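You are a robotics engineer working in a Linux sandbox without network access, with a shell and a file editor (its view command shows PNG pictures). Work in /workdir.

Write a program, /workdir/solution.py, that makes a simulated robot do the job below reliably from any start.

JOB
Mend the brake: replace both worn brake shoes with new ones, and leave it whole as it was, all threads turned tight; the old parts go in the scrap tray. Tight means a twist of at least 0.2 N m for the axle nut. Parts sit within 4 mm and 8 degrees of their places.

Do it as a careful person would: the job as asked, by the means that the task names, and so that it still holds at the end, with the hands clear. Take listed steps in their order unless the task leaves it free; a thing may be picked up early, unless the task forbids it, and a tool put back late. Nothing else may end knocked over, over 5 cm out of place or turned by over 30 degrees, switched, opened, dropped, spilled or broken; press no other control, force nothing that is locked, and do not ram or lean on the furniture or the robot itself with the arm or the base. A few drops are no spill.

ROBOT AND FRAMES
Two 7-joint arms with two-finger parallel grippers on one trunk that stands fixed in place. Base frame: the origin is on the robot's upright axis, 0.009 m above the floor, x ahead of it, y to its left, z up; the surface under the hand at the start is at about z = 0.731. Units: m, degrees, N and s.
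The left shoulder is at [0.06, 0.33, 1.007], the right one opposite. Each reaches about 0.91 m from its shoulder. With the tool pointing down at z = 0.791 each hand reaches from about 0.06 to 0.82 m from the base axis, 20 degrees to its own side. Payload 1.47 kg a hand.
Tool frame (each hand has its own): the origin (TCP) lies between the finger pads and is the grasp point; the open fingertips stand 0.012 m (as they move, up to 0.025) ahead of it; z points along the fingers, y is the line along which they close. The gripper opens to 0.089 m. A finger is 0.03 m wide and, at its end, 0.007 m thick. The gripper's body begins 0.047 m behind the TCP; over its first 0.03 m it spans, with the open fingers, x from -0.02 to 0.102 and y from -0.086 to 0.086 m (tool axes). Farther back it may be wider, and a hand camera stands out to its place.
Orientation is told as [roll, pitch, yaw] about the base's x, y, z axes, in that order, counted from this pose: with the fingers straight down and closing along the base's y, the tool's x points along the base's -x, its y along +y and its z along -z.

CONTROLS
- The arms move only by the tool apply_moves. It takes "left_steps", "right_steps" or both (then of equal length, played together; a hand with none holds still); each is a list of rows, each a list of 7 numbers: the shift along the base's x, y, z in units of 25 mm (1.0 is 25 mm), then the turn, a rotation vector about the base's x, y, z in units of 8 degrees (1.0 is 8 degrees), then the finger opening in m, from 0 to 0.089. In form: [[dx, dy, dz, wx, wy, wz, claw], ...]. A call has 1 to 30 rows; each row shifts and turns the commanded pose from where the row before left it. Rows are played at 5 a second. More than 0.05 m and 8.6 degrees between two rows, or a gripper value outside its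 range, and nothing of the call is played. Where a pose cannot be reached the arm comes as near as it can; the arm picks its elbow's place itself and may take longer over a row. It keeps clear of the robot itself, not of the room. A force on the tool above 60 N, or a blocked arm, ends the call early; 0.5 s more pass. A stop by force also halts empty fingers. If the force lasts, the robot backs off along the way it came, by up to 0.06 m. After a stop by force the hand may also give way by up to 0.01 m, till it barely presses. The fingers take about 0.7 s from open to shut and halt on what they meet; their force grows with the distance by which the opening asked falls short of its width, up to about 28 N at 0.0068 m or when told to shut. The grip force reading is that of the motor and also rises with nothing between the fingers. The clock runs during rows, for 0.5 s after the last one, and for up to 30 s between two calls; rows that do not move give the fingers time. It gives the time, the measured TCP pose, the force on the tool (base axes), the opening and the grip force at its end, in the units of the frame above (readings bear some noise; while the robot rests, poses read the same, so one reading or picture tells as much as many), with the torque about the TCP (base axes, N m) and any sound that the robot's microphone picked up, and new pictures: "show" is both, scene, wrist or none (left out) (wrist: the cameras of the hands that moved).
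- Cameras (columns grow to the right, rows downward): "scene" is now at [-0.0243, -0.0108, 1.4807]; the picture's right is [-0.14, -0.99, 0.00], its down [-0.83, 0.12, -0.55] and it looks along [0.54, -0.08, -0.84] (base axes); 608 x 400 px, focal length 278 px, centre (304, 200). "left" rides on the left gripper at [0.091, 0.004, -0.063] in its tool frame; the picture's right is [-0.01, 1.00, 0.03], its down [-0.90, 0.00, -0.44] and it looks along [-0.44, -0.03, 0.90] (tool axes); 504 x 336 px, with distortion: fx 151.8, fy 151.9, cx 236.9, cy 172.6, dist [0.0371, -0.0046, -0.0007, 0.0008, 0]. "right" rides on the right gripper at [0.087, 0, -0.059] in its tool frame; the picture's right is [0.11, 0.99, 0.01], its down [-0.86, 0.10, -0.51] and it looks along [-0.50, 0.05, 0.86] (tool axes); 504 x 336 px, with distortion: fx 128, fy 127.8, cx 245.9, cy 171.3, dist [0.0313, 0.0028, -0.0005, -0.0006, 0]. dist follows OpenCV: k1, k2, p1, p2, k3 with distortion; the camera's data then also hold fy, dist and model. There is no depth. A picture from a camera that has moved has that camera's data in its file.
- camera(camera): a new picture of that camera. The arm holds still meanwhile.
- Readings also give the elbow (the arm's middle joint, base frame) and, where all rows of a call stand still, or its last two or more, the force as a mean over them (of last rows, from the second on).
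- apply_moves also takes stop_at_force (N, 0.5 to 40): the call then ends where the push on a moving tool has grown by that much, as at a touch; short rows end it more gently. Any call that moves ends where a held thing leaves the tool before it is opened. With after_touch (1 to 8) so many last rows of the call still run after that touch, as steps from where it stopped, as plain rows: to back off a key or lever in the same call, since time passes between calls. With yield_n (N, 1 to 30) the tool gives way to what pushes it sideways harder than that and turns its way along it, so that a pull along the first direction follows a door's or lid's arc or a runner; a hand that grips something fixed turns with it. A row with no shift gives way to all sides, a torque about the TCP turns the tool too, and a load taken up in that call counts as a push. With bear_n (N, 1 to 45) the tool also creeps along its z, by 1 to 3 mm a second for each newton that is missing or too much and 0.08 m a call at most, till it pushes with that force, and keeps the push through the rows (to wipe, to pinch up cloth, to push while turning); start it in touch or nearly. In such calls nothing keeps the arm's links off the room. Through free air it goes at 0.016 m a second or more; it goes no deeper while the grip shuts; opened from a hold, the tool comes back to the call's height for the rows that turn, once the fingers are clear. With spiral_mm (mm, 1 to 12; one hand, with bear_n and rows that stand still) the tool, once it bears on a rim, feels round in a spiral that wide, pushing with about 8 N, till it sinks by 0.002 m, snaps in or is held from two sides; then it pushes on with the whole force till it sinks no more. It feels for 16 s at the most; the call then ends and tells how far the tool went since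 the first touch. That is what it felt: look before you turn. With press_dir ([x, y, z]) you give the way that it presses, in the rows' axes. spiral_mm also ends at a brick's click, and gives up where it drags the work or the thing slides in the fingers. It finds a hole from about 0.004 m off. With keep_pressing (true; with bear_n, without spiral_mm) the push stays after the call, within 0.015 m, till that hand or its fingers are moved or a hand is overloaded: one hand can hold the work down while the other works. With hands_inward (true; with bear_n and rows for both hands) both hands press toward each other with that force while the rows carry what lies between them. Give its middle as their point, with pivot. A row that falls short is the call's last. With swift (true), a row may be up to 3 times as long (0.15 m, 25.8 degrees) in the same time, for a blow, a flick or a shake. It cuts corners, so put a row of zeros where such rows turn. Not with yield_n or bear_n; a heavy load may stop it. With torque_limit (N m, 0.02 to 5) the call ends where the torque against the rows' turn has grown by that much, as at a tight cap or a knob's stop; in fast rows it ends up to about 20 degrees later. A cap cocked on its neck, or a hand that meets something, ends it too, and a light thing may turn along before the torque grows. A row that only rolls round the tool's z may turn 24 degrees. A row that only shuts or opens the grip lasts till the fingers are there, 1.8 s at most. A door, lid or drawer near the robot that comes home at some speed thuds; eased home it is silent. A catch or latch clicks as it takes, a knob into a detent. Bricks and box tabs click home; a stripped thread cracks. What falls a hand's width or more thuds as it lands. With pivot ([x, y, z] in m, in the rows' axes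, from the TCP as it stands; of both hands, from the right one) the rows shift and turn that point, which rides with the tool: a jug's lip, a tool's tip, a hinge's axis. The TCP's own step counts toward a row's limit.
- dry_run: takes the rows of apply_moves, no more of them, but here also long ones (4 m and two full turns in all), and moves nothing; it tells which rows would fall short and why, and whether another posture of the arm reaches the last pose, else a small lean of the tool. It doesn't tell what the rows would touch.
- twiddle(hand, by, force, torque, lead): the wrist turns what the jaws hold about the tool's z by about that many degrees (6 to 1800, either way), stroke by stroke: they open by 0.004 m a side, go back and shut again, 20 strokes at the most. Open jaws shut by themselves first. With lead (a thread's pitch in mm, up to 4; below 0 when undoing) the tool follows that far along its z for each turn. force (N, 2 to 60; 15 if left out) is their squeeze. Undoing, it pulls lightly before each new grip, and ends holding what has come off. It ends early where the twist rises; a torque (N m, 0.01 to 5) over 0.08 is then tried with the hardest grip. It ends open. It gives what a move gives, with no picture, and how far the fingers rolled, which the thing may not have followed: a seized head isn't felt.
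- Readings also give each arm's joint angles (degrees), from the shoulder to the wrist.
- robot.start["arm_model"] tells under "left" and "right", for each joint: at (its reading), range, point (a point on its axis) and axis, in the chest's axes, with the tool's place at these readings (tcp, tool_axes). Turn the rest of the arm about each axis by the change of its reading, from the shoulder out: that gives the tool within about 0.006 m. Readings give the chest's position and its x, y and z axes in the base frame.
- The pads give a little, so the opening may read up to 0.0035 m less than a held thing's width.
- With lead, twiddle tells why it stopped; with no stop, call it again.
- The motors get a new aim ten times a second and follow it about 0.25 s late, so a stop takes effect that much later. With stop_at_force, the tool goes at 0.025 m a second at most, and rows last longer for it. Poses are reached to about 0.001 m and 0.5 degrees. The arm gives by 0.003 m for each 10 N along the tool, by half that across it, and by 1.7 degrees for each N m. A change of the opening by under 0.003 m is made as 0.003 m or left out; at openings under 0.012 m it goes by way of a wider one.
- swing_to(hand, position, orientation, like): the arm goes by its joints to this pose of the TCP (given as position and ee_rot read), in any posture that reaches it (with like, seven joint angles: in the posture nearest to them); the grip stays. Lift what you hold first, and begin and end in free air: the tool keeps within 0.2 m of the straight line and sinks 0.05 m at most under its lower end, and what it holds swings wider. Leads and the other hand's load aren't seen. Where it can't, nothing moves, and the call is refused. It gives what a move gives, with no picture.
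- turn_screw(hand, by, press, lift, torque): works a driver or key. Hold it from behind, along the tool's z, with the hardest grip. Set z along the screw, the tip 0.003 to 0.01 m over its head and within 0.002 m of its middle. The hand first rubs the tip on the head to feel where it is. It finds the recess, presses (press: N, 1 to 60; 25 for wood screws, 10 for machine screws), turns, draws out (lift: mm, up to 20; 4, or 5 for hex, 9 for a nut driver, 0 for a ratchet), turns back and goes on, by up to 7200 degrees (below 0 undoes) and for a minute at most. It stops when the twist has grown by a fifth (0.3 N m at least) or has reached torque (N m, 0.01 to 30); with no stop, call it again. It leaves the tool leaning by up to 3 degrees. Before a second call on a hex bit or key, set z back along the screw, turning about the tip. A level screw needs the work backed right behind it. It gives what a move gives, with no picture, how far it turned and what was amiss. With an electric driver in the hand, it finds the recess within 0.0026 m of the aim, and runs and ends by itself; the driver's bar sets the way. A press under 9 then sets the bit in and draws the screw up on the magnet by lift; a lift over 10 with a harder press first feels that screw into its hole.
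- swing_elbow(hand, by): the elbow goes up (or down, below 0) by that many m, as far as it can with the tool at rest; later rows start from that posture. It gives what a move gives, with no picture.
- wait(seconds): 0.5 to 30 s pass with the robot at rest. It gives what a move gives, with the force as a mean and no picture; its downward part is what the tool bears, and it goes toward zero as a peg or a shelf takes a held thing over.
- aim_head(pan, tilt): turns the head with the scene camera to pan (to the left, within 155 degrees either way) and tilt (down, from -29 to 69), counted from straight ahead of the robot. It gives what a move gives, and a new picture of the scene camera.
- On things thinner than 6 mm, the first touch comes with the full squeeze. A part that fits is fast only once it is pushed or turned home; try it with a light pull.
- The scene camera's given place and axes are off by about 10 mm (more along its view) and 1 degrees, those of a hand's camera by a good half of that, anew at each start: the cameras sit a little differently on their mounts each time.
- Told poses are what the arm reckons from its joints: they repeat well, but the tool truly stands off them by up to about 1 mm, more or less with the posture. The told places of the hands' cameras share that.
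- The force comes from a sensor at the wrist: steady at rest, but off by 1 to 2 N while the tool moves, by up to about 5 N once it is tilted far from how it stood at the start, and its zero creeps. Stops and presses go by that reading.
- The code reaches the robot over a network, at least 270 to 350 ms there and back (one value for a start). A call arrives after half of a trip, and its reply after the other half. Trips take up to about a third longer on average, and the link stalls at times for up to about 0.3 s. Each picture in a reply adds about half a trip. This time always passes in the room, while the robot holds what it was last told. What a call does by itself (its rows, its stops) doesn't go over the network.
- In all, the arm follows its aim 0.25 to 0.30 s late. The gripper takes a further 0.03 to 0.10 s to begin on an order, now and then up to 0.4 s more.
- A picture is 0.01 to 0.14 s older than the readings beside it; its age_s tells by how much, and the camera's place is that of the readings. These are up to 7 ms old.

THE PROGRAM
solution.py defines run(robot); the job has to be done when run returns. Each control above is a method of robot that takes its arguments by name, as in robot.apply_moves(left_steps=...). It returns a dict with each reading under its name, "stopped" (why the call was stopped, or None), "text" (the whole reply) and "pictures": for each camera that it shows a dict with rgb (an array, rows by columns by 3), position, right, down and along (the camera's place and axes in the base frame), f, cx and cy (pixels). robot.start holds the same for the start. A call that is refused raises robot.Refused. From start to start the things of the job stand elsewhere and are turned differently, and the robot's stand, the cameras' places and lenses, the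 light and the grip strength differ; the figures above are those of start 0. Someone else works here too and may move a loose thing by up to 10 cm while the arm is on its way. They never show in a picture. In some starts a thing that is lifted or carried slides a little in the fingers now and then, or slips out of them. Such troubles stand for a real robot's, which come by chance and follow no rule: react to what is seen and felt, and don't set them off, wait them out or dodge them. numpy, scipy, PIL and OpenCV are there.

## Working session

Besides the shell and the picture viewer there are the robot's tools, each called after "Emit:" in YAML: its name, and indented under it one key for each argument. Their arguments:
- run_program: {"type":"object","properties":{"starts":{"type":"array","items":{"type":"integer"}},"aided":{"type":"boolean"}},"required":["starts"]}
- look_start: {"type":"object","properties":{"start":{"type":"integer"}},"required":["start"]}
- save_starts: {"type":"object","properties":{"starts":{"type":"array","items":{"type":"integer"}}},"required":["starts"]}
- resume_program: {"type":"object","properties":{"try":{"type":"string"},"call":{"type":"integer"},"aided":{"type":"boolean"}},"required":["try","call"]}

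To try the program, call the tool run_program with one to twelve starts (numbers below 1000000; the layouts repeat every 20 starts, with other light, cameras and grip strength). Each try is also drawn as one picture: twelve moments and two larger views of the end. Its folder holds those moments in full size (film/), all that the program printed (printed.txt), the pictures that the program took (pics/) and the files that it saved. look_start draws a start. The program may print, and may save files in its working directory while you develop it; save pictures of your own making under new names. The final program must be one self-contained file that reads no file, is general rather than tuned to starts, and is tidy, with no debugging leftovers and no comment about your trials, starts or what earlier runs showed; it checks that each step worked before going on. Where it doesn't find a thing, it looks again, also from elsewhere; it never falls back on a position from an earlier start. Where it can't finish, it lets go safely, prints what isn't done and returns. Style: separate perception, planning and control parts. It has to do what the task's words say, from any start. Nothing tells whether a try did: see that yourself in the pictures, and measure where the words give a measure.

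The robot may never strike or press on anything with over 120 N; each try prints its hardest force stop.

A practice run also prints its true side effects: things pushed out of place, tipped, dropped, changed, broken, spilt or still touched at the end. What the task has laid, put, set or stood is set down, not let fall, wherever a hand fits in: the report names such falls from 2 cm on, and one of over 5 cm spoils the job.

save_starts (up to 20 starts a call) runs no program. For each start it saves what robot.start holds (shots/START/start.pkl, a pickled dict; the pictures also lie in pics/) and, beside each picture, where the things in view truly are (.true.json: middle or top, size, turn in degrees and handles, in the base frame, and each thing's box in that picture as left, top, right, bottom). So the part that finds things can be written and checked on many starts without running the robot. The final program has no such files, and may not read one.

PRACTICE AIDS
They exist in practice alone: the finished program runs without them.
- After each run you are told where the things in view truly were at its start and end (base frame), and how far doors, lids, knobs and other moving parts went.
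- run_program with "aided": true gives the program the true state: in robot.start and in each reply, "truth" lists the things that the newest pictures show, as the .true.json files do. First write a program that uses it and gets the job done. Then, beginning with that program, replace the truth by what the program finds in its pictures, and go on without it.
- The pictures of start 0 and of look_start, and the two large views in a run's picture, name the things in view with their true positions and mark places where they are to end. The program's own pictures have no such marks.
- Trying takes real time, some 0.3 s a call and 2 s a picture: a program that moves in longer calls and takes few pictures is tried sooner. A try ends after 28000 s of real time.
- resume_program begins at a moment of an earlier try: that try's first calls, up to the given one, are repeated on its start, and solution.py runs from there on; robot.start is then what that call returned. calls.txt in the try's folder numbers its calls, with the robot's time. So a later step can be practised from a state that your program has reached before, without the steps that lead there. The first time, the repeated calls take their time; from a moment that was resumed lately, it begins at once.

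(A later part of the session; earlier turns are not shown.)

```bash
cd /workdir; cat dev/src/30_scene.py
```

```text
# ======================================================================================
# Perception: the bench and the things on it
# ======================================================================================

BENCH_HEIGHT = 0.735  # a first guess; the hand cameras measure it
CRUISE = 0.17         # the TCP's height over the bench at which a hand passes over all that stands on it
SEARCH_REACH = 0.12   # how far round a point a hand that turns over it sees well


class Bench:
    """A map in the brake's frame: where the bench is, and how high unknown things may stand on it."""

    CELL = 0.0025
    CORNER, SIZE = np.array([-0.5, -0.35]), (440, 270)
    LEVELS = np.arange(0, 0.2, 0.005)

    def __init__(self, frame):
        self.frame = frame
        cells = np.stack(np.meshgrid(*map(np.arange, self.SIZE)), -1)
        self.ground = transform(frame, np.insert(self.CORNER + cells * self.CELL, 2, 0, 2))
        self.top = np.zeros(cells.shape[:2], bool)
        self.heights = np.zeros(cells.shape[:2], np.float32)

    def cells(self, points):
        """The columns and rows under these points, and the points' heights."""
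        local = transform(inv(self.frame), points)
        return (local[..., :2] - self.CORNER) / self.CELL, local[..., 2]

    def under(self, points):
        """The same as an index into the map."""
        cells, heights = self.cells(points)
        cells = np.clip(np.rint(cells).astype(int), 0, np.array(self.SIZE) - 1)
        return (cells[..., 1], cells[..., 0]), heights

    def inside(self, points):
        """How far these points lie from the bench's edges."""
        return cv2.distanceTransform(np.uint8(self.top), cv2.DIST_L2, 5)[self.under(points)[0]] * self.CELL

    def _read(self, view, metal, known):
        """Masks of the cells where a view shows wood grain, the wood's colour, a known thing, anything."""
        pixels = view.project(self.ground)
        seen, tints = view.sees(pixels), sample(view.tints, pixels)
        explained = seen & (sample(cv2.dilate(view.mask(known), np.ones((5, 5))), pixels) > 0)
        light = np.log(blurred(sample(view.image, pixels).mean(2), 0.8) + 8)
        across, along = (np.sqrt(blurred(slope ** 2, 1.6)) for slope in np.gradient(light))
        grain = seen & ~explained & (across > 2 * along) & (across < 0.06)
        grey = view.tints[view.mask(metal) > view.finger_mask]
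        if not grain.any() or not len(grey):
            return [np.zeros_like(seen)] * 4
        wood = np.median(tints[grain], 0)
        contrast = wood - np.median(grey, 0)
        depth = (tints - wood) @ contrast / (contrast @ contrast)
        stray = norm(tints - wood - depth[..., None] * contrast, axis=2)
        wooden = seen & ~explained & (depth > -0.35) & (depth < 0.9) & (stray < 0.025 + 0.1 * norm(contrast))
        grain = without_specks(grain & wooden, 5)
        _, patches = cv2.connectedComponents(without_specks(wooden, 3).astype(np.uint8))
        return grain, np.isin(patches, patches[grain]), explained, seen

    def survey(self, views, metal, known):
        grain, wooden, explained, seen = np.swapaxes([self._read(view, metal, known) for view in views], 0, 1)
        rows, columns = np.nonzero(grain.sum(0) > 1)
        if len(rows) < 2000:
            raise Setback("the bench top is not to be seen")
        self.top[:] = False
        self.top[int(np.percentile(rows, 0.5)) - 3:, int(np.percentile(columns, 0.5)) - 3:columns.max()] = True
        foreign = (seen & ~explained).any(0) | ~seen.any(0)
        foreign &= norm(self.ground - self.frame[:3, 3], axis=2) > 0.115
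        foreign &= ~np.any([body.fills(self.ground + 2 * MM * UP) for body in known], 0)
        filled = without_specks(self.top & foreign & ~wooden.any(0), 9)
        self.heights[:] = 0
        for level in self.LEVELS:
            for view, clear in zip(views, wooden):
                under, height = self.cells(view.pose[:3, 3])
                shrink = max(0.01, 1 - level / height)
                toward_eye = np.c_[shrink * np.eye(2), (1 - shrink) * under]
                filled &= cv2.warpAffine(clear.astype(np.uint8), toward_eye, self.SIZE) == 0
            self.heights[filled] = level + self.LEVELS[1]
        self._lean_leaflet()

    def _lean_leaflet(self):
        """The board at the back of the bench leans away, which its outline on the wood does not tell."""
        depth = cv2.distanceTransform(np.uint8(self.heights > 0), cv2.DIST_L2, 5) * self.CELL
        back = transform(inv(self.frame), self.ground)[..., 1] > 0.1
        self.heights[back] = np.minimum(self.heights, 0.03 + 3.2 * depth)[back]

    def tray_guesses(self, view):
        """The tray as a view from above may show it: each vividly orange patch that has its shape."""
        pixels = view.project(self.ground + UP * TRAY.prisms[0].top * MM)
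        seen = view.sees(pixels)
        orange = sample(view.tints[..., 0] - view.tints[..., 2], pixels) * seen
        for least in np.linspace(*np.percentile(orange[seen], (60, 97)), 7)[2:-1]:
            patches = without_specks(orange > least, 3).astype(np.uint8)
            for border in cv2.findContours(patches, cv2.RETR_EXTERNAL, cv2.CHAIN_APPROX_SIMPLE)[0]:
                middle, sides, angle = cv2.minAreaRect(border)
                scale = np.r_[np.sort(sides)[::-1] * self.CELL / MM / np.ptp(TRAY.prisms[0].outline, axis=0), 1]
                if abs(scale - 1).max() < 0.16 and cv2.contourArea(cv2.convexHull(border)) > 0.8 * np.prod(sides):
                    place = shift(*self.CORNER + np.array(middle) * self.CELL)
                    yield Body(TRAY, self.frame @ place @ turn(z=angle + 90 * (sides[0] < sides[1])), scale)


class Room:
    """The free space over the bench. Its methods take rows of points and answer for each row."""

    LEVELS = np.arange(1, 200) * MM

    def __init__(self, bench, bodies):
        self.bench, self.heights = bench, bench.heights.copy()
        for body in bodies:
            cells, heights = bench.under(transform(body.placing, body.shape.faces))
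            np.maximum.at(self.heights, cells, heights)

    @cached_property
    def _distances(self):
        """For each level, how far each cell is from what reaches higher, in quarters of a cell; below 0 inside it."""
        def depth(mask):
            return (cv2.distanceTransform(np.uint8(mask), cv2.DIST_L2, 5) - 0.5).clip(0, 31) * 4

        return np.array([np.int8(depth(self.heights <= level) - depth(self.heights > level)) for level in self.LEVELS])

    def beside(self, points):
        """How far points are, sideways, from anything that reaches higher than they are."""
        cells, heights = self.bench.under(points)
        levels = np.searchsorted(self.LEVELS[:-1], heights + MM)
        return np.where(heights > -0.008, self._distances[(levels, *cells)], -99).min(-1) / 4 * Bench.CELL

    def above(self, points, berth):
        """How far points are over all that lies under them or within a berth of that, small strays allowed for."""
        cells, heights = self.bench.under(points)
        round_about = cv2.getStructuringElement(cv2.MORPH_ELLIPSE, (2 * round(berth / Bench.CELL) + 1,) * 2)
        return (heights - cv2.dilate(np.maximum(self.heights, 0.01), round_about)[cells]).min(-1)


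@dataclass(eq=False)
class Part(Body):
    """A loose part of the brake."""
    name: str = ""
    level: float = 0.0  # the height of its foot in the brake (mm)
    entry: float = 0.0  # the height of its foot where it meets its pin, its holes or the axle (mm)
    period: int = 360   # it looks the same after this turn
    lying: np.ndarray = field(default_factory=lambda: np.eye(4))  # how it rests on a level surface

    @property
    def side(self):
        """Of a shoe: 1 for the right seat, -1 for the left."""
        return int(np.sign(round(self.shape.middle[0], 2)))

    @property
    def radius(self):
        return self.shape.radius * self.scale

    @property
    def small(self):
        return self.radius < 0.02

    @property
    def footprint(self):
        return thinned(np.r_[self.shape.points * MM, [self.shape.middle]] * (1, 1, 0), 0.008) * self.scale

    @property
    def turnover(self):
        """The motion that lays it on its other face."""
        return about((0, 0, self.shape.middle[2] * self.scale), turn(y=180))

    @property
    def twin(self):
        """The half turn after which a shoe or the spring looks nearly the same."""
        return about((0, 0, WAIST * self.scale * MM), turn(x=180) if self.side else turn(y=180))

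    @property
    def flat(self):
        return abs(self.pose[2, 2]) > 0.99

    def distinct(self, poses, count):
        """The first poses that differ clearly from those before them."""
        marks = self.shape.middle + self.shape.radius * np.array([UP, (self.period == 360, 0, 0), (0, 0, 0)])
        places, chosen = transform(np.array(poses), marks).reshape(len(poses), -1), []
        for index, place in enumerate(places):
            if len(chosen) < count and (norm(places[chosen] - place, axis=1) > 0.004 + 0.4 * self.radius).all():
                chosen.append(index)
        return [poses[index] for index in chosen]


# What a part whose faces need not be told apart is once it has been turned over.
OTHER_FACE = {NUT: NUT, WASHER: WASHER, **dict(zip(WORN_SHOES, WORN_SHOES[::-1]))}

SEEN = 0.3                               # the agreement from which a thing counts as found
CLEAR = 0.27                             # the clarity from which a thing in an unknown attitude does
STILL_THERE = 0.21                       # the agreement for a thing that is known to have lain there
LEVEL_SPREAD = (3, 3, 0.2, 0.1, 0.1, 5)  # how a thing that lies flat may be off


def spot_brake(view):
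    """The closed brake in a picture of the head camera, roughly."""
    eye, along = view.pose[:3, 3], view.pose[:3, 2]
    brake = Body(CLOSED_BRAKE, shift(*eye + along * (BENCH_HEIGHT - eye[2]) / along[2]) @ turn(z=-90), 0.965)
    poses = search(brake, spun(brake, brake.pose, range(-21, 22, 7)), [view], 0.38, 0.003)
    score, brake.pose = best_fit(brake, poses, [view], [], LEVEL_SPREAD)
    if score < 0.8 * SEEN:
        raise Setback("the brake is not to be seen")
    return brake


def adjust_together(camera, views, brake, spread):
    """Correct a hand camera's place, together with the place, the turn and the size of the closed brake."""
    pose, scale, correction = brake.pose, brake.scale, camera.correction

    def arrange(numbers):
        camera.correction = correction @ nudge(numbers[:6])
        brake.pose, brake.scale = pose @ nudge([*numbers[6:9], 0, 0, numbers[9]]), scale + numbers[10]

    adjust(lambda: outlines(brake, views) + finger_outlines(views), arrange, (3, 3, 4, 0.7, 0.7, 0.7, *spread),
           (14, 7, 3, 1.5, 1))


def calibrate(camera, views, brake, first):
    """Correct a hand camera's place by the closed brake; the first camera also measures the brake."""
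    align_with_fingers(camera, views)
    spread = (3, 3, 5, 2, 0.03) if first else (1, 1, 0.5, 0.2, 0.001)
    if first:
        poses = [search(brake, [shift(z=rise * MM) @ brake.pose], views[:3], 0.059, 0.002, 1)[0]
                 for rise in range(-16, 17, 8)]
        _, pose = best_fit(brake, poses, views, [], (4, 4, 6, 0.001, 0.001, 3), (4, 2))
        brake.pose = shift(*pose[:3, 3]) @ turn(z=bearing(pose[:3, 0]))
        adjust_together(camera, views, brake, spread)
        turned = [replace(brake, pose=shift(*brake.pose[:3, 3]) @ turn(z=yaw - 90)) for yaw in range(-42, 43, 3)]
        brake.pose = max(turned, key=lambda trial: agreement(outlines(trial, views))).pose
    adjust_together(camera, views, brake, spread)
    if agreement(outlines(brake, views)) < 0.8 * SEEN:
        raise Setback(f"the {camera.name} hand's camera does not show the brake clearly")


class Scene:
    """What is known of the brake, its parts, the tray and the bench."""

    def __init__(self, brake):
        self.frame, self.scale = brake.pose, brake.scale
        self.cruise = self.frame[2, 3] + CRUISE
        self.bench = Bench(self.frame)
        self.stand = Body(STAND, self.frame, self.scale)
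        self.tray = None
        self.nut = self._seated(NUT, "axle nut", NUT_LEVEL, AXLE_TOP, period=60)
        self.washer = self._seated(WASHER, "washer", WASHER_LEVEL, AXLE_TOP, period=30)
        self.drum = self._seated(DRUM, "drum", DRUM_LEVEL, AXLE_TOP, period=90)
        self.spring = self._seated(SPRING, "return spring", SPRING_LEVEL, SPRING_LEVEL + 7.5,
                                   lying=shift(z=-4.4 * MM * self.scale) @ turn(x=-6.5))
        self.worn_shoes = self.shoes(WORN_SHOES, "worn")
        self.new_shoes = []
        self.blocked = []  # places where something unseen kept a part from being set down

    def _seated(self, shape, name, level, entry, **traits):
        part = Part(shape, None, self.scale, name, level, entry, **traits)
        return replace(part, pose=self.seat(part))

    def shoes(self, shapes, age):
        return [self._seated(shape, f"{age} {name} shoe", SHOE_LEVEL, SHOE_LEVEL + 20)
                for shape, name in zip(shapes, ("right", "left"))]

    @property
    def parts(self):
        return [self.nut, self.washer, self.drum, self.spring, *self.worn_shoes, *self.new_shoes]

    @property
    def bodies(self):
        return [body for body in (self.stand, self.tray, *self.parts) if body]

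    def seat(self, part, swung=0):
        """A part's place in the brake; for a shoe also swung out about its pin by an angle."""
        pin = np.array([part.side * PIN[0], PIN[1], 0]) * self.scale * MM
        return self.stand.pose @ shift(z=part.level * MM * self.scale) @ about(pin, turn(z=part.side * swung))

    def on_brake(self, poses):
        place = (inv(self.frame) @ poses)[..., :3, 3]
        return (norm(place[..., :2], axis=-1) < 0.03) & (place[..., 2] > 0.02)

    def on_axle(self, part):
        return norm((part.middle - self.frame[:3, 3])[:2]) < 0.005

    def in_tray(self, part):
        place = transform(inv(self.tray.placing), part.points)
        return (abs(place[:, :2]) < TRAY.high[:2]).all() and place[:, 2].min() < TRAY_FLOOR + 4

    def others(self, part):
        return [body for body in self.bodies if body is not part]

    def room(self, moving, reserved=()):
        return Room(self.bench, [*self.others(moving), *reserved])

    def find_nut(self, views):
        """How the nut sits on the axle."""
        poses = [self.seat(self.nut) @ shift(z=0.002) @ turn(z=yaw) for yaw in range(0, 60, 10)]
        score, self.nut.pose = best_fit(self.nut, poses, views, self.bodies, (0.2, 0.2, 2, 0.1, 0.1, 8))
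        if score < STILL_THERE:
            raise Setback("the axle nut is not to be seen")

    def find_tray(self, views):
        def measure(tray):
            pose, scale, doubt = (tray.pose, self.tray.scale, 0.001) if self.tray else (tray.pose, tray.scale, 0.03)

            def arrange(numbers):
                tray.pose, tray.scale = pose @ nudge([*numbers[:2], 0, 0, 0, numbers[2]]), scale + numbers[3:]

            adjust(lambda: outlines(tray, views, self.others(self.tray)), arrange, (3, 3, 1, *[doubt] * 3))
            return agreement(outlines(tray, views, self.others(self.tray)))

        guesses = [tray for view in views for tray in self.bench.tray_guesses(view)]
        if not guesses:
            raise Setback("the scrap tray is not to be seen")
        self.tray = max(guesses, key=measure)

    def candidates(self, part, views, centre, reach, count):
        """The likeliest poses of a part that lies on the bench about a point, with their agreements."""
        pose = shift(*centre[:2], self.frame[2, 3]) @ shift(*-part.shape.middle[:2]) @ part.lying
        cell = np.clip(part.shape.radius / 15, 0.0012, 0.0025)
        poses = search(part, spun(part, pose, np.arange(0, part.period, 7.5)), views, reach, cell, count)
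        return [best_fit(part, [pose], views, self.bodies, LEVEL_SPREAD) for pose in poses]

    def find_new_shoes(self, views):
        """The likeliest pair of a right and a left shoe on the bench."""
        shoes, self.new_shoes = self.shoes(NEW_SHOES, "new"), []
        found = [[(score, replace(shoe, pose=pose))
                  for score, pose in self.candidates(shoe, views, transform(self.frame, (0.15, 0, 0)), 0.3, 5)]
                 for shoe in shoes]
        pairs = [(one + other, [right, left]) for (one, right), (other, left) in itertools.product(*found)
                 if min(one, other) > SEEN and norm(right.middle - left.middle) > 0.035]
        if not pairs:
            raise Setback("the new shoes are not to be seen")
        _, self.new_shoes = max(pairs, key=lambda pair: pair[0])

    def confirm(self, part, view):
        """Correct a part's pose by a close view. Tells whether it is where it was thought to be."""
        spread = (2, 2, 0.2, 0.1, 0.1, 4) if part.flat else (1, 1, 1, 1, 1, 1)
        score, pose = round_fit(part, [part.pose], [view], self.bodies, spread, (4, 2, 1))
        found = score > STILL_THERE and norm(replace(part, pose=pose).middle - part.middle) < 0.006
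        if found:
            part.pose = pose
        return found

    def missing(self, view, but=None):
        """The loose things beside the brake that a view should show and does not."""
        return [body for body in (self.tray, *self.parts)
                if body is not but and not self.on_brake(body.pose) and norm(body.middle[:2] - view.pose[:2, 3]) < 0.3
                and len(Outline(view, body, self.bodies).points) > len(body.shape.rims) / 4
                and best_fit(body, [body.pose], [view], self.bodies, LEVEL_SPREAD)[0] < 0.8 * STILL_THERE]

    def follow(self, part, view):
        """Correct the pose of a part in the fingers, where it may have slid or tipped."""
        score, pose = round_fit(part, [part.pose], [view], self.bodies, (1.5, 1.5, 1, 2, 2, 2), (4, 2, 1))
        tips = view.tool @ shift(z=finger_reach(view.opening))
        slid = [tips @ shift(z=slide) @ turn(*tipping) @ inv(tips) @ part.pose
                for slide in (0.002, 0.006) for tipping in [(0, 0), *arc(9)[::15]]]
        other_score, other_pose = best_fit(part, slid, [view], self.bodies, (1.5, 1.5, 1.5, 3, 3, 2), (3, 1.5))
        if max(score, other_score) > STILL_THERE:
            part.pose = other_pose if other_score > 1.25 * score else pose

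    def clinging(self, part, view, grip):
        """The finger (1 or -1) on which a part that was let go has come away with the hand; 0 if it has stayed."""
        def score(pose):
            return best_fit(part, [pose], [view], self.bodies, (1.5, 1.5, 1, 2, 2, 2), (3, 1.5))[0]

        scores = {side: score(view.tool @ shift(y=side * (view.opening - grip.width) / 2) @ inv(grip.tool))
                  for side in (1, -1)}
        scores[0] = 1.2 * max(SEEN, score(part.pose))
        return max(scores, key=scores.get)

    def _guesses(self, part, views, centre):
        """Poses that a part which may lie in any attitude about a point could have."""
        reach = SEARCH_REACH + part.radius
        low, high = (np.r_[centre[:2] + way * reach, self.frame[2, 3] + z] for way, z in ((-1, -0.004), (1, 0.135)))
        edges = EdgeField(views, self.others(part), low, high, 0.0025 if part.small else 0.003)
        spacing = 18 if part.small else 12
        poses = [part.pose, *(self.seat(part, swung) for swung in (range(0, 33, 8) if part.side else [0]))]
        for leans in ([(0, 0), (180, 0)], directions(spacing, spacing, 180 - spacing)):
            tilts = [turn(y=lean) @ turn(z=heading) @ part.lying for lean, heading in leans if heading < part.period]
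            poses += part.distinct(edges.search(part, tilts, range(0, 360, spacing * 2 // 3)), 10)
        return poses

    def locate(self, part, views, centre):
        """Look for a part that may lie in any attitude about a point. Tells whether it was found."""
        others = self.others(part)

        def best(poses, spread=(3, 3, 3, 6, 6, 6)):
            trials = [replace(part, pose=best_fit(part, [pose], views, others, spread, (3, 1.5))[1]) for pose in poses]
            merits = [clarity(outlines(trial, views, others)) * self._likelihood(trial, others) for trial in trials]
            return max(merits), trials[np.argmax(merits)]

        _, found = best(self._guesses(part, views, centre))
        merit, found = best([pose @ turn(z=angle) for angle in range(-21, 22, 7)
                             for pose in (found.pose, found.pose @ part.twin)])
        flat_merit, flat = best(self._laid_flat(found, others), LEVEL_SPREAD)
        expected = norm((found.middle - part.middle)[:2]) < 0.012
        doubt = 1 if not part.small else 0.8 if expected else 1.2  # much on a bench looks like a nut or a washer
        if max(merit, flat_merit) < CLEAR * doubt:
            return False
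        part.pose = flat.pose if flat_merit > 0.85 * merit else found.pose
        if part.pose[2, 2] < 0 and part.shape in OTHER_FACE:
            part.pose, part.shape = part.pose @ part.turnover, OTHER_FACE[part.shape]
        return True

    def _likelihood(self, part, others):
        """1 if a part can lie like this; less if it floats or reaches into other things."""
        points, depth = part.points + MM * UP, 0.003
        cells, heights = self.bench.under(points)
        unknown = cv2.erode(self.bench.heights, np.ones((7, 7)))[cells]
        buried = np.any([heights < unknown - depth, ~self.bench.top[cells], *(body.fills(points) for body in others)], 0)
        under = points[:, None] + np.array([(x, y, z) for x, y in [(0, 0), *arc(4)[::15]] for z in (-2, -4, -6)]) * MM
        borne = (heights < self.bench.heights[cells] + 2 * depth).any() or any(b.fills(under).any() for b in others)
        rests = np.interp(heights.min(), (-2 * depth, -depth / 2), (0.5, 1)) if borne else 0.5
        return np.interp(buried.mean(), (0.15, 0.5), (1, 0.3)) * rests

    def _laid_flat(self, part, others):
        """Poses of a part at its place, but flat on the nearest level surface."""
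        face = part.turnover if part.pose[2, 2] < 0 else np.eye(4)
        lying = np.eye(4) if self.on_brake(part.pose) or part.pose[2, 2] < 0 else part.lying
        flat = replace(part, pose=turn(z=bearing((part.pose @ face)[:3, 0])) @ lying @ face)
        x, y, z = part.middle - flat.middle
        levels = [self.frame[2, 3], self.seat(part)[2, 3]] + [
            transform(body.placing, (0, 0, prism.top))[2] for body in others for prism in body.shape.prisms
            if norm((body.middle - part.middle)[:2]) < body.shape.radius]
        return spun(part, shift(x, y, min(levels, key=lambda level: abs(level - z))) @ flat.pose, (0, -20, 20))

    def sight_stand(self, view):
        """Take the stand's place as this arm in this posture sees it."""
        self.stand.pose = self.frame
        refine(self.stand, [view], self.bodies, (0.7, 0.7, 0.1, 0.01, 0.01, 0.2), (2, 1))
```

```bash
cd /workdir; cat dev/src/40_planning.py
```

```text
# ======================================================================================
# Planning: what each arm reaches, how to take a part, and where to put it
# ======================================================================================

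def squeeze(margin, least, ample):
    """The cost of a margin: 0 if it is ample, growing to 1 at the least that will do, infinite below that."""
    return np.where(margin < least, np.inf, np.clip((ample - margin) / (ample - least), 0, 1) ** 2)


class Kinematics:
    """Reach and postures of one arm, from the model that the robot tells."""

    NEAREST = 0.2  # how near to the upright through its shoulder the hand may work

    def __init__(self, start, side):
        model = start["arm_model"][side]
        chest = shift(*start["chest position"])
        chest[:3, :3] = np.transpose(start["chest axes"])
        self.points = transform(chest, model["point"])
        self.axes = np.array(model["axis"]) @ chest[:3, :3].T
        self.readings = np.array(model["at"])
        self.tool = chest @ shift(*model["tcp"])
        self.tool[:3, :3] = chest[:3, :3] @ np.transpose(model["tool_axes"])
        self.shoulder, elbow, wrist = self.points[[1, 3, 5]]
        self.length = norm(elbow - self.shoulder) + norm(wrist - elbow)
        self.wrist = transform(inv(self.tool), wrist)

    def outward(self, pose):
        """The bearing of a pose from the shoulder."""
        return bearing(pose[..., :3, 3] - self.shoulder)

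    def radius(self, pose):
        return norm(pose[..., :2, 3] - self.shoulder[:2], axis=-1)

    def roll(self, pose):
        """How far the last joint stands from its middle in the upright posture."""
        return (bearing(pose[..., :3, 0]) - self.outward(pose) + 180) % 360 - 180

    def spare_reach(self, pose):
        x, y, z, _ = (inv(pose) @ np.r_[self.shoulder, 1]).T
        return self.length - np.hypot(np.hypot(x, y) - norm(self.wrist[:2]), z - self.wrist[2])

    def strain(self, pose):
        """0 for an easy pose, more near the limits of the arm, infinite beyond them."""
        return (squeeze(self.spare_reach(pose), 0.004, 0.04) + squeeze(180 - abs(self.roll(pose)), 12, 35)
                + squeeze(self.radius(pose), self.NEAREST, 0.34))

    def within_reach(self, pose, spare=0.02):
        """The pose, shifted toward or away from the shoulder as far as it takes to have some reach to spare."""
        outward = transform(turn(z=self.outward(pose)), (1, 0, 0))
        while self.spare_reach(pose) < spare and self.radius(pose) > 0.3:
            pose = shift(*-0.004 * outward) @ pose
        return shift(*outward * max(0, self.NEAREST + 2 * spare - self.radius(pose))) @ pose

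    def posture(self, pose):
        """Joint angles for a pose, with the elbow up in the plane of the arm."""
        sense = np.sign(self.axes[0, 2])
        joints = np.array([sense * self.outward(pose), 20, 0, 100, 0, 60, -sense * self.roll(pose)], float)
        for _ in range(60):
            moved, columns = np.eye(4), []
            for axis, point, angle in zip(self.axes, self.points, joints - self.readings):
                columns.append((moved[:3, :3] @ axis, transform(moved, point)))
                moved = moved @ shift(*point) @ turn(*axis * angle) @ shift(*-point)
            tool = moved @ self.tool
            slopes = np.array([np.r_[np.cross(axis, tool[:3, 3] - point), axis / 4, (i == 2) / 20]
                               for i, (axis, point) in enumerate(columns)])
            miss = np.r_[pose[:3, 3] - tool[:3, 3], np.radians(rotation_between(tool, pose)) / 4,
                         -np.radians(joints[2]) / 20]
            step = np.degrees(np.linalg.solve(slopes @ slopes.T + 1e-4 * np.eye(7), slopes @ miss))
            joints += step * min(1, 15 / abs(step).max())
            if abs(step).max() < 0.01:
                break
        return joints

    def rest(self):
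        """A pose out of the way of the other arm and of the head's view."""
        x, y, z = self.shoulder
        return shift(x + 0.24, y + np.sign(y) * 0.16, z + 0.09) @ turn(z=-np.sign(y) * 30) @ DOWN

    def wound(self, pose, joints):
        """The roll of a pose that the arm is in, counted on past half a turn if its wrist stands so."""
        roll = self.roll(pose)
        return roll - 360 * round((roll + np.sign(self.axes[0, 2]) * joints[6]) / 360)

    def route(self, start, joints, end, count, bulge=(0.0, 0.0)):
        """So many poses from the arm's pose to another on an arc about the shoulder, whose middle may be shifted."""
        ends = [(self.outward(pose), self.radius(pose), pose[2, 3], roll, share)
                for pose, roll, share in ((start, self.wound(start, joints), 0), (end, self.roll(end), 1))]
        lean = rotation_between(leaning(start), leaning(end))
        return np.array([shift(*self.shoulder[:2] + np.sin(np.pi * share) * np.array(bulge)) @ turn(z=outward)
                         @ shift(radius, 0, z) @ turn(z=roll) @ turn(*lean * share) @ leaning(start)
                         for outward, radius, z, roll, share in np.linspace(*ends, count)])


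def leaning(pose):
    """The turn of a tool pose without its heading."""
    return turn(z=-bearing(pose[:3, 0])) @ shift(*-pose[:3, 3]) @ pose


def looking_down(arm, place):
    """The tool's pose that has its camera look down on a place, from high enough to see well round it."""
    eye = shift(z=np.clip(arm.camera.focal * 1.9 * MM, 0.3, 0.42)) @ place
    attitude = turn(z=arm.kinematics.outward(eye)) @ turn(y=-33) @ DOWN
    return arm.kinematics.within_reach(shift(*eye[:3, 3]) @ attitude @ shift(*-arm.camera.bracket[:3, 3]))


@dataclass
class Grip:
    tool: np.ndarray  # the tool's pose in the part's frame
    width: float
    opening: float
    cost: float = 0.0
    fitting: bool = True     # the part can be put on the brake in this grip
    cant: np.ndarray = None  # how the part is tilted when it is let go, if it cannot be laid flat in this grip

    @property
    def flat(self):
        return self.cant is None

    @cached_property
    def hand(self):
        """Points on the underside of the open fingers, the camera and the wrist, in the part's frame."""
        half, tips = self.opening / 2 / MM, finger_reach(self.width) / MM
        profile = [(1, 0), (7, 0), (13, 10), (20, 24), (28, 30), (35, 38), (42, 46), (48, 52)]
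        fingers = [(x * (15 if back < 20 else 18), side * (half + out), tips - back)
                   for out, back in profile for x in np.linspace(-1, 1, 5) for side in (-1, 1)]
        camera = [(x, y, -44) for x in range(35, 111, 15) for y in range(-40, 41, 16)]
        wrist = [(x, y, z) for x, y in arc(47)[::6] for z in (-90, -170)]
        return transform(self.tool, MM * np.array(fingers + camera + wrist))


def pinch(part, place, heading, width, play, lean=0, heel=1.5, **remarks):
    """A grip from above, with the fingertips at a place (mm) of the part's drawing.

    If the hand leans, the fingers' lowest corners stand a little (heel) behind that place.
    """
    width *= part.scale * MM
    corner = shift(-heel * MM) @ turn(y=-lean) @ shift(0.015) if lean else np.eye(4)
    tips = shift(*np.array(place) * part.scale * MM) @ turn(z=heading) @ corner
    return Grip(tips @ shift(z=finger_reach(width)) @ DOWN, width, width + play * MM, **remarks)


def canted(part, rotation):
    """The motion that takes a part from lying flat to resting on its lowest point, tilted by a rotation vector."""
    cant = about(part.shape.middle, turn(*rotation))
    cant[2, 3] -= transform(cant, part.shape.points * part.scale * MM)[:, 2].min()
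    return inv(part.lying) @ cant


def edgewise(part, centre, radius, angles, width):
    """Grips by the faces, for a part that stands on edge: the fingertips stop a radius (mm) short of a centre."""
    width, result = width * part.scale * MM, []
    for angle, roll in itertools.product(angles, (90, 270)):
        tips = shift(*np.array(centre) * part.scale * MM) @ turn(z=angle) @ shift(radius * part.scale * MM)
        tool = tips @ turn(y=90) @ turn(z=roll) @ shift(z=finger_reach(width)) @ DOWN
        result.append(Grip(tool, width, width + 0.016, 1.0, False, canted(part, tips[:3, 1] * -42)))
    return result


def overturning(part, place, heading, width, play):
    """A grip for a part that lies on the wrong face: the hand leans far back, then stands the part on edge."""
    grip = pinch(part, place, heading, width, play, lean=57, heel=-2, cost=4, fitting=False)
    closing = grip.tool[:3, 1]
    half_turn = about((0, 0, WAIST * part.scale * MM), turn(*closing * 180))
    return replace(grip, tool=half_turn @ grip.tool, cant=canted(part, closing * 85))


def grips(part):
    """The ways to take a part."""
    def across(height, headings, width, play, cost=0, fitting=True):
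        return [pinch(part, (0, 0, height), heading, width, play, lean, cost=cost + lean / 15, fitting=fitting and not lean)
                for heading in headings for lean in (0, 12, 24, 35)]

    if part.shape is NUT:
        return (across(2, range(30, 360, 60), 19, 20) + across(2, range(30, 360, 60), 19, 8, cost=1)
                + edgewise(part, (0, 0, 5.5), 1, range(0, 360, 30), 11))
    if part.shape is WASHER:
        return across(0.5, range(0, 360, 15), 31.8, 9) + edgewise(part, (0, 0, 2.5), 5, range(0, 360, 30), 5)
    if part.shape is DRUM:
        return across(36, range(0, 360, 30), 43.4, 20)
    if part.shape is SPRING:
        return (across(9.7, (90, 270), 58.8, 12) + across(9.7, (65, 115, 245, 295), 58.8, 12, cost=1.2, fitting=False)
                + edgewise(part, (0, 0, WAIST), 19, range(0, 181, 30), 8.5)
                + [overturning(part, (0, 0, 9.7), heading, 58.8, 12) for heading in (90, 270)])
    return shoe_grips(part)


def shoe_grips(shoe):
    def rim(angle, reverse):
        place = transform(turn(z=shoe.side * angle), (shoe.side * 58, 0, 15.7))
        width, play = (7, 10) if shoe.shape in WORN_SHOES else (8.5, 14)
        return shoe, place, 90 + shoe.side * angle + reverse, width, play

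    def faces(x, y, radius, angles, thickness):
        return edgewise(shoe, (shoe.side * x, y, WAIST), radius, 90 + shoe.side * (np.array(angles) - 90), thickness)

    return [*(pinch(*rim(angle, reverse), lean, heel=5, cost=(angle / 40) ** 2 + lean / 25,
                    fitting=abs(angle) <= 12 and not (reverse or lean))
              for angle in range(-48, 37, 12) for reverse in (0, 180) for lean in (0, 35)),
            *faces(0, 0, 48, range(-50, 41, 15), 24), *faces(0, 0, -47, range(130, 221, 15), 5.5),
            *faces(*PIN, -3, range(120, 221, 20), 12.3), *faces(13, -41, 0, range(180, 241, 20), 12.3),
            overturning(*rim(-55, 180)), overturning(*rim(45, 0))]


@dataclass
class Move:
    cost: float
    arm: "Arm" = None
    grip: Grip = None
    goal: np.ndarray = None
    stopover: bool = False  # the part is only set down here, to be taken anew


class Planner:
    """Chooses the arm, the grip, the place and the way for each move of a part."""

    SWUNG_OUT = 17  # a shoe goes on and off its pin turned outward, so that an upright hand clears the axle
    BERTH = 0.015   # what is carried keeps this far from all else

    def __init__(self, scene, arms):
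        self.scene, self.arms = scene, arms
        self._grips = {}

    def grips(self, part):
        if (part, part.shape) not in self._grips:
            self._grips[part, part.shape] = grips(part)
        return self._grips[part, part.shape]

    def nearest_arm(self, pose):
        return min(self.arms, key=lambda arm: abs(arm.kinematics.radius(pose) - 0.42) + arm.resting / 20)

    def strain(self, arm, tools):
        overhead = np.minimum(arm.kinematics.strain(at_height(tools, self.scene.cruise)), 2)
        return arm.kinematics.strain(tools) + overhead + squeeze(-tools[..., 2, 2], 0.5, 0.95)

    def _effort(self, arm, grip, poses, room):
        effort = self.strain(arm, poses @ grip.tool)
        reached = np.isfinite(effort)
        margin = room.beside(transform(poses[reached], grip.hand))
        crowding = np.where(margin < MM, 6 + 8 * squeeze(margin, -0.008, MM), squeeze(margin, MM, 0.02))
        effort[reached] += crowding * np.where(self.scene.on_brake(poses[reached]), 0.5, 2)
        return effort

    def _best(self, part, goals, costs, room, allowed=lambda grip: True):
        """The cheapest move of a part to one of these goals; its cost is infinite if there is none."""
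        options = [Move(0, arm, arm.hold) for arm in self.arms if arm.load is part] or [
            Move(grip.cost + self._effort(arm, grip, part.pose[None], room)[0], arm, grip)
            for arm in self.arms for grip in filter(allowed, self.grips(part))]
        best = Move(np.inf)
        for option in sorted(options, key=lambda option: option.cost):
            hopeful = option.cost + costs < best.cost
            if hopeful.any():
                ends = goals[hopeful] if option.grip.flat else goals[hopeful] @ option.grip.cant
                total = option.cost + costs[hopeful] + self._effort(option.arm, option.grip, ends, room)
                if total.min() < best.cost:
                    best = replace(option, cost=total.min(), goal=ends[total.argmin()], stopover=not option.grip.flat)
        return best

    @staticmethod
    def _spots(part, surface, extent, turns, room):
        """Free places for a part on a level surface, with their costs."""
        lying = shift(*-part.shape.middle[:2] * part.scale) @ part.lying
        yaws = bearing((inv(surface) @ part.pose)[:3, 0]) + np.arange(turns) * 360 / turns
        places = np.array([surface @ shift(x, y) for x in np.arange(*extent[:2], 0.01)
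                           for y in np.arange(*extent[2:], 0.01)])
        poses = np.concatenate([places @ turn(z=yaw) @ lying for yaw in yaws])
        margins = room.beside(transform(poses, part.footprint))
        costs = squeeze(margins, 0.006, 0.03) + squeeze(margins, 0.006, 0.07) / 2
        return poses[np.isfinite(costs)], costs[np.isfinite(costs)]

    def _bench_spots(self, part, room):
        turns = 12 if part.period == 360 or not part.flat else 1
        poses, costs = self._spots(part, self.scene.frame, (-0.32, 0.35, -0.25, 0.06), turns, room)
        middles = transform(poses, part.shape.middle[None] * part.scale)[:, 0]
        costs += 2 * squeeze(self.scene.bench.inside(middles), 0.035, part.radius + 0.05)
        costs += norm(middles - self.scene.frame[:3, 3], axis=1)
        for body in (*self.scene.new_shoes, *self.scene.blocked):
            if body is not part and not self.scene.on_brake(body.pose):
                costs += squeeze(norm(middles - body.middle, axis=1) - part.radius, 0.04, 0.1)
        return poses[np.isfinite(costs)], costs[np.isfinite(costs)]

    def _toward(self, part, goals, costs, allowed):
        """A move to one of these goals or, if that is much easier, to a place from which there is one."""
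        room = self.scene.room(part)
        move = self._best(part, goals, costs, room, allowed)
        if move.cost > costs.min(initial=np.inf) + 1.3:
            spots, spot_costs = self._bench_spots(part, room)
            onward = np.full(len(spots), np.inf)
            ends = [Move(grip.cost + (costs + self._effort(arm, grip, goals, room)).min(), arm, grip)
                    for arm in self.arms for grip in self.grips(part) if grip.fitting]
            for end in sorted(ends, key=lambda end: end.cost)[:6]:
                onward = np.minimum(onward, end.cost + self._effort(end.arm, end.grip, spots, room))
            stopover = replace(self._best(part, spots, spot_costs + onward + 0.8, room), stopover=True)
            move = min(move, stopover, key=lambda move: move.cost)
        return self._checked(part, move)

    @staticmethod
    def _checked(part, move):
        if not np.isfinite(move.cost):
            raise Trouble(f"no hand has the reach and the room to move the {part.name}")
        return move

    def parking(self, part):
        """A move to a free place on the bench that leaves the best place for the drum free."""
        drum, reserved = self.scene.drum, []
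        if part is not drum and self.scene.on_brake(drum.pose):
            reserved = [replace(drum, pose=self.parking(drum).goal)]
        room = self.scene.room(part, reserved)
        poses, costs = self._bench_spots(part, room)
        costs += part.flat * (1 - poses[:, :3, 0] @ part.pose[:3, 0])
        if any(arm.load is part for arm in self.arms):
            costs += 10 * norm(poses[:, :3, 3] - part.pose[:3, 3], axis=1)
        return self._checked(part, self._best(part, poses, costs, room))

    def scrapping(self, part):
        """A move of a worn shoe to the tray; from its seat it is only swung out at first."""
        if distance(part.pose, self.scene.seat(part)) < 0.006:
            move = self._best(part, self.landing(part)[None], np.zeros(1), self.scene.room(part), lambda grip: grip.flat)
            return self._checked(part, replace(move, stopover=True))
        floor = self.scene.tray.pose @ shift(z=TRAY_FLOOR * MM)
        poses, costs = self._spots(part, floor, (-0.06, 0.061, -0.04, 0.041), 24, self.scene.room(part))
        lengthwise = abs(poses[:, :3, 1] @ floor[:3, 0])
        along = transform(inv(floor) @ poses, part.shape.middle[None])[:, 0, 0]
        costs += 2 * lengthwise + squeeze(abs(along), 0, 0.05) * 4
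        return self._toward(part, poses, costs, lambda grip: grip.flat)

    def landing(self, part):
        """The pose in which a part is put on the brake."""
        return self.scene.seat(part, self.SWUNG_OUT)

    def fitting(self, part):
        yaws = [0] if part.shape is DRUM else range(0, 360, part.period)
        goals = np.array([self.landing(part) @ turn(z=yaw) for yaw in yaws])
        return self._toward(part, goals, np.zeros(len(goals)), lambda grip: grip.fitting)

    def way(self, arm, end):
        """Poses that take a hand and its load to over a pose, clear of all things and no higher than that takes."""
        room, load = self.scene.room(arm.load), arm.load
        points = transform(inv(arm.hold.tool), np.r_[arm.hold.hand, load.shape.points * load.scale * MM])
        roll = abs(arm.kinematics.roll(end) - arm.kinematics.wound(arm.aim, arm.joints))
        ways = []
        for bulge in [(0, 0), *arc(0.04)[::6], *arc(0.09, 18, 378)[::6]]:
            count = int((distance(arm.aim, end) + 1.5 * norm(bulge)) / 0.008 + roll / 8) + 2
            poses = arm.kinematics.route(arm.aim, arm.joints, end, count, bulge)
            heights = poses[:, 2, 3] + self.BERTH - room.above(transform(poses, points), self.BERTH)
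            poses = at_height(poses, maximum_filter(heights, 3))
            brink = self.scene.bench.inside(poses[:, :3, 3]) < 0.05
            risks = (poses[:, 2, 3] - self.scene.frame[2, 3]) * 10 + 5 * brink
            lengths = norm(np.gradient(poses[:, :3, 3], axis=0), axis=1) + roll * MM / count
            ways.append((risks @ lengths + np.minimum(arm.kinematics.strain(poses), 5).max() / 10, poses))
        return min(ways, key=lambda way: way[0])[1]

    def sounding(self, arm):
        """A pose in which the fingertips, at the opening that is returned with it, touch a free place of the bench."""
        nut, room = self.scene.nut, self.scene.room(None)
        poses, costs = self._bench_spots(nut, room)
        trials = [pinch(nut, (0, 0, 0), heading, 19, 0) for heading in range(0, 360, 90)]
        totals = np.array([costs + self._effort(arm, grip, poses, room) for grip in trials])
        grip, spot = np.unravel_index(totals.argmin(), totals.shape)
        if not np.isfinite(totals.min()):
            raise Trouble(f"the {arm.side} hand reaches no free place of the bench")
        return poses[spot] @ trials[grip].tool, trials[grip].opening

    def lookouts(self, part):
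        """Points to look round for a part: where it was last, then all over the bench, the nearest first."""
        frame, room = self.scene.frame, self.scene.room(part)
        sweep = np.insert(arc(0.11), 2, CRUISE + 0.02, 1)

        def with_room(x, y):
            while y > 0 and room.beside(transform(frame @ shift(x, y), sweep)) < 0.01:
                y -= 0.01
            return transform(frame, (x, y, 0))

        last = with_room(*transform(inv(frame), part.middle)[:2])
        grid = [with_room(x, y) for x in np.arange(-0.3, 0.4, 0.17) for y in (-0.14, 0.02, 0.18)]
        return [last, *sorted(grid, key=lambda point: norm(point - last))]

    def shutting(self, shoe):
        """The arm, and the tool's poses before and after, that push a swung-out shoe against the cam."""
        options = []
        for arm, heading, lean in itertools.product(self.arms, (90, 270), (0, 20, -20)):
            way = np.array([pose @ pinch(shoe, (shoe.side * radius, 0, 6), heading, 0, 0).tool
                            for pose, radius in ((self.landing(shoe), 84), (self.scene.seat(shoe), 64))])
            way = way @ about((0, 0, finger_reach(0)), turn(y=lean))
            cost = self.strain(arm, way).sum() + abs(lean) / 20 + (heading == 270) / 2 + arm.resting / 4
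            options.append((cost, arm, way))
        cost, arm, way = min(options, key=lambda option: option[0])
        if not np.isfinite(cost):
            raise Trouble(f"no hand reaches round the {shoe.name}")
        return arm, *way
```

```bash
cd /workdir; cat dev/src/50_control.py; cat dev/chk.py
```

```text
# ======================================================================================
# Control: one arm with its gripper and camera
# ======================================================================================

WIDE = 0.089


class Arm:
    ROW_SHIFT, ROW_TURN, ROWS = 0.025, 8.0, 30
    DRAW = 0.03  # how far the fingers are drawn back from what they let go

    def __init__(self, robot, side):
        self.robot, self.side = robot, side
        self.kinematics = Kinematics(robot.start, side)
        self.load, self.hold = None, None  # the part in the fingers, and the grip on it
        self.trim = np.eye(4)              # from heights as its camera sees them to heights as it feels them
        self.resting = False
        self._read(robot.start)
        self.aim, self.claw = self.pose, min(self.opening, WIDE)
        picture = robot.start["pictures"][side]
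        self.camera = Camera(side, inv(self.pose) @ told_frame(picture), picture["f"])

    def _read(self, reply):
        angles = Rotation.from_euler("xyz", reply[f"{self.side}_ee_rot"], degrees=True)
        self.pose = shift(*reply[f"{self.side}_position"]) @ turn(*angles.as_rotvec(degrees=True)) @ turn(y=180)
        self.opening = reply[f"{self.side}_gripper_width"]
        self.joints, self.torque = reply[f"{self.side}_joint angles"], reply[f"{self.side}_torque"]
        self.stop = reply.get("stopped") or ("out of reach" if "out of reach" in reply.get("text", "") else "")
        if self.stop:
            self.aim = self.pose
        if self.load:
            self._check_load(self.load)

    def _check_load(self, part):
        part.pose = self.pose @ inv(self.hold.tool)
        if "left the tool" in self.stop or self.hold.width - self.opening > 0.004:
            self.aim, self.load = self.pose, None
            raise Setback(f"the {part.name} slipped out of the fingers")

    @property
    def loose(self):
        """The load has slid so far that the fingers hold only its edge."""
        return self.hold.width - self.opening > 0.0013

    @property
    def arrived(self):
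        return not self.stop and distance(self.pose, self.aim) < 0.006 and norm(rotation_between(self.pose, self.aim)) < 3

    def _play(self, rows, **options):
        self._read(self.robot.apply_moves(**{f"{self.side}_steps": rows}, **options))

    def look(self):
        return View(self.robot.camera(camera=self.side)["pictures"][self.side], self.camera, self.opening)

    def grip(self, opening):
        self.claw = float(min(opening, WIDE))
        self._play([[0.0] * 6 + [self.claw]] * 2)

    def move(self, *targets, step=0.03, touch=None):
        """Go from pose to pose in straight lines, with touch only till that force is felt. Tells if nothing stopped it."""
        rows = []
        for target in targets:
            way, twist = target[:3, 3] - self.aim[:3, 3], rotation_between(self.aim, target)
            count = int(max(norm(way) / step, norm(twist) / self.ROW_TURN)) + 1
            rows += [[*(np.r_[way / self.ROW_SHIFT, twist / self.ROW_TURN] / count).tolist(), self.claw]] * count
            self.aim = target
        for done in range(0, len(rows), self.ROWS):
            self._play(rows[done:done + self.ROWS], **({"stop_at_force": touch} if touch else {}))
            if self.stop:
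                return False
        return True

    def feel(self, target, touch, step=0.005):
        """Go toward a pose till something is met twice at the same place. Tells how far the pose still is."""
        met = None
        for _ in range(12):
            if self.move(target, step=step, touch=touch) or met is not None and distance(met, self.pose) < 0.0015:
                break
            met = self.pose
        return distance(self.aim, target)

    def seek(self):
        """Press lightly and feel round in a spiral. Tells whether the load is held by its peg or has sunk onto it."""
        start = self.pose
        self._play([[0.0] * 6 + [self.claw]] * 4, bear_n=8, spiral_mm=4)
        self.aim, way = self.pose, (start - self.pose)[:3, 3]
        return way[2] < 0.006 and norm(way[:2]) < (0.005 if way[2] > 0.0015 else 0.002)

    def swing(self, target):
        """Go to a pose by the joints, into the upright posture; in a straight line if the robot finds no such way."""
        angles = Rotation.from_matrix((target @ turn(y=180))[:3, :3]).as_euler("xyz", degrees=True)
        self.resting = False
        try:
            reply = self.robot.swing_to(hand=self.side, position=target[:3, 3].tolist(), orientation=angles.tolist(),
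                                        like=self.kinematics.posture(target).tolist())
        except self.robot.Refused:
            self.move(*self.kinematics.route(self.aim, self.joints, target, 8)[1:])
        else:
            self.aim = target
            self._read(reply)
        if not self.arrived:
            raise Setback(f"the {self.side} arm did not get where it was sent")

    def rise(self, z):
        if self.aim[2, 3] < z - MM:
            self.move(at_height(self.aim, z))

    def travel(self, target, clear):
        """Go to a pose, or to the place over it at the clear height, without sinking below that."""
        steep = max(self.aim[2, 2], target[2, 2]) > -0.8  # a hand that leans far dips as it swings
        clear += 0.06 * steep
        self.rise(clear)
        target = self.kinematics.within_reach(at_height(target, max(clear, target[2, 3])), 0.004)
        stages = int(abs(self.kinematics.radius(target) - self.kinematics.radius(self.aim)) / 0.15) + 2 + steep
        for pose in self.kinematics.route(self.aim, self.joints, target, stages)[1:]:
            self.swing(pose)

    def retire(self, clear):
        if not self.resting:
            self.travel(self.kinematics.rest(), clear)
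            self.resting = True

    def take(self, part, grip):
        self.hold = grip
        self.grip(0)
        if abs(self.opening - grip.width) > 0.0035:
            raise Setback(f"the fingers did not close on the {part.name}")
        self.load, self.hold = part, replace(grip, width=self.opening)

    def release(self):
        """Open the fingers a little and draw them back."""
        self.load = None
        self.grip(min(self.hold.opening, self.hold.width + 0.011))
        self.move(self.aim @ shift(z=-self.DRAW), step=0.01)

    def lay_down(self):
        """Lower the load straight onto whatever is under it, and let go."""
        self.feel(shift(z=-0.25) @ self.aim, 4, 0.003)
        self.release()

    def tip_off(self, lean):
        """Set down again what clings to an open finger, and tip the finger off it."""
        drawn = self.aim
        self.feel(drawn @ shift(z=self.DRAW), 4, 0.003)
        self.move(self.aim @ about((0, 0, finger_reach(self.opening)), turn(x=lean)), touch=6)
        self.move(shift(z=self.DRAW) @ self.aim, drawn, step=0.01)

    def twiddle(self, **options):
        """Turn what is between the fingers stroke by stroke. Tells why that stopped, if it did."""
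        self._read(self.robot.twiddle(hand=self.side, **options))
        self.aim, self.claw = self.pose, self.opening
        if "nothing" in self.stop:
            raise Setback("the fingers have lost the nut")
        return self.stop

    def tighten(self, torque):
        """Shut the fingers and turn them clockwise, bit by bit, till they feel this torque. Tells the most they felt."""
        idle, felt = self.torque[2], [0.0]
        self.grip(0)
        while max(felt) < torque and len(felt) < 40:
            self.move(self.aim @ turn(z=1.5))
            felt.append(self.torque[2] - idle)
        return max(felt)


import pickle,glob,sys,re,numpy as np
np.set_printoptions(precision=1,suppress=True)
for f in sorted(sum([glob.glob('/workdir/runs/%s_start*'%a) for a in sys.argv[1:]],[])):
    L=pickle.load(open(f+'/log.pkl','rb')); F=L[-1]['frame']; T=open(f+'/trace.txt').read()
    near=lambda t: np.hypot(*(np.array(t['centre'])-F[:3,3])[:2])<0.05 and 0.03<t['centre'][2]-F[2,3]<0.06
    side=lambda t: int(np.sign((np.array(t['centre'])-F[:3,3])@F[:3,0])) if 'shoe' in t['name'] else 0
    first={}; last={}
    for e in L[:-1]:
        for t in e['truth'] or []:
            if ('shoe' in t['name'] or 'spring' in t['name']) and near(t):
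                if 'new' not in t['name']: first.setdefault(side(t),t)
                if 'worn' not in t['name']: last[side(t)]=(e['n'],t)
    out=[]
    for s in (1,-1,0):
        a,(n,b)=first[s],last[s]; d=(np.array(b['centre'])-a['centre'])@F[:3,:3]*1000
        out.append('%s %+.0f/%+.0f'%(np.rint(d).astype(int),(b['yaw']-a['yaw']+180)%360-180,b['tilt']-a['tilt']))
    print(f[-11:],*out,re.findall(r'tighten ([0-9.]+)',T),re.findall(r'seek (\w)',T),set(re.findall(r'heard: (.*)',T)),sep=' | ')
```

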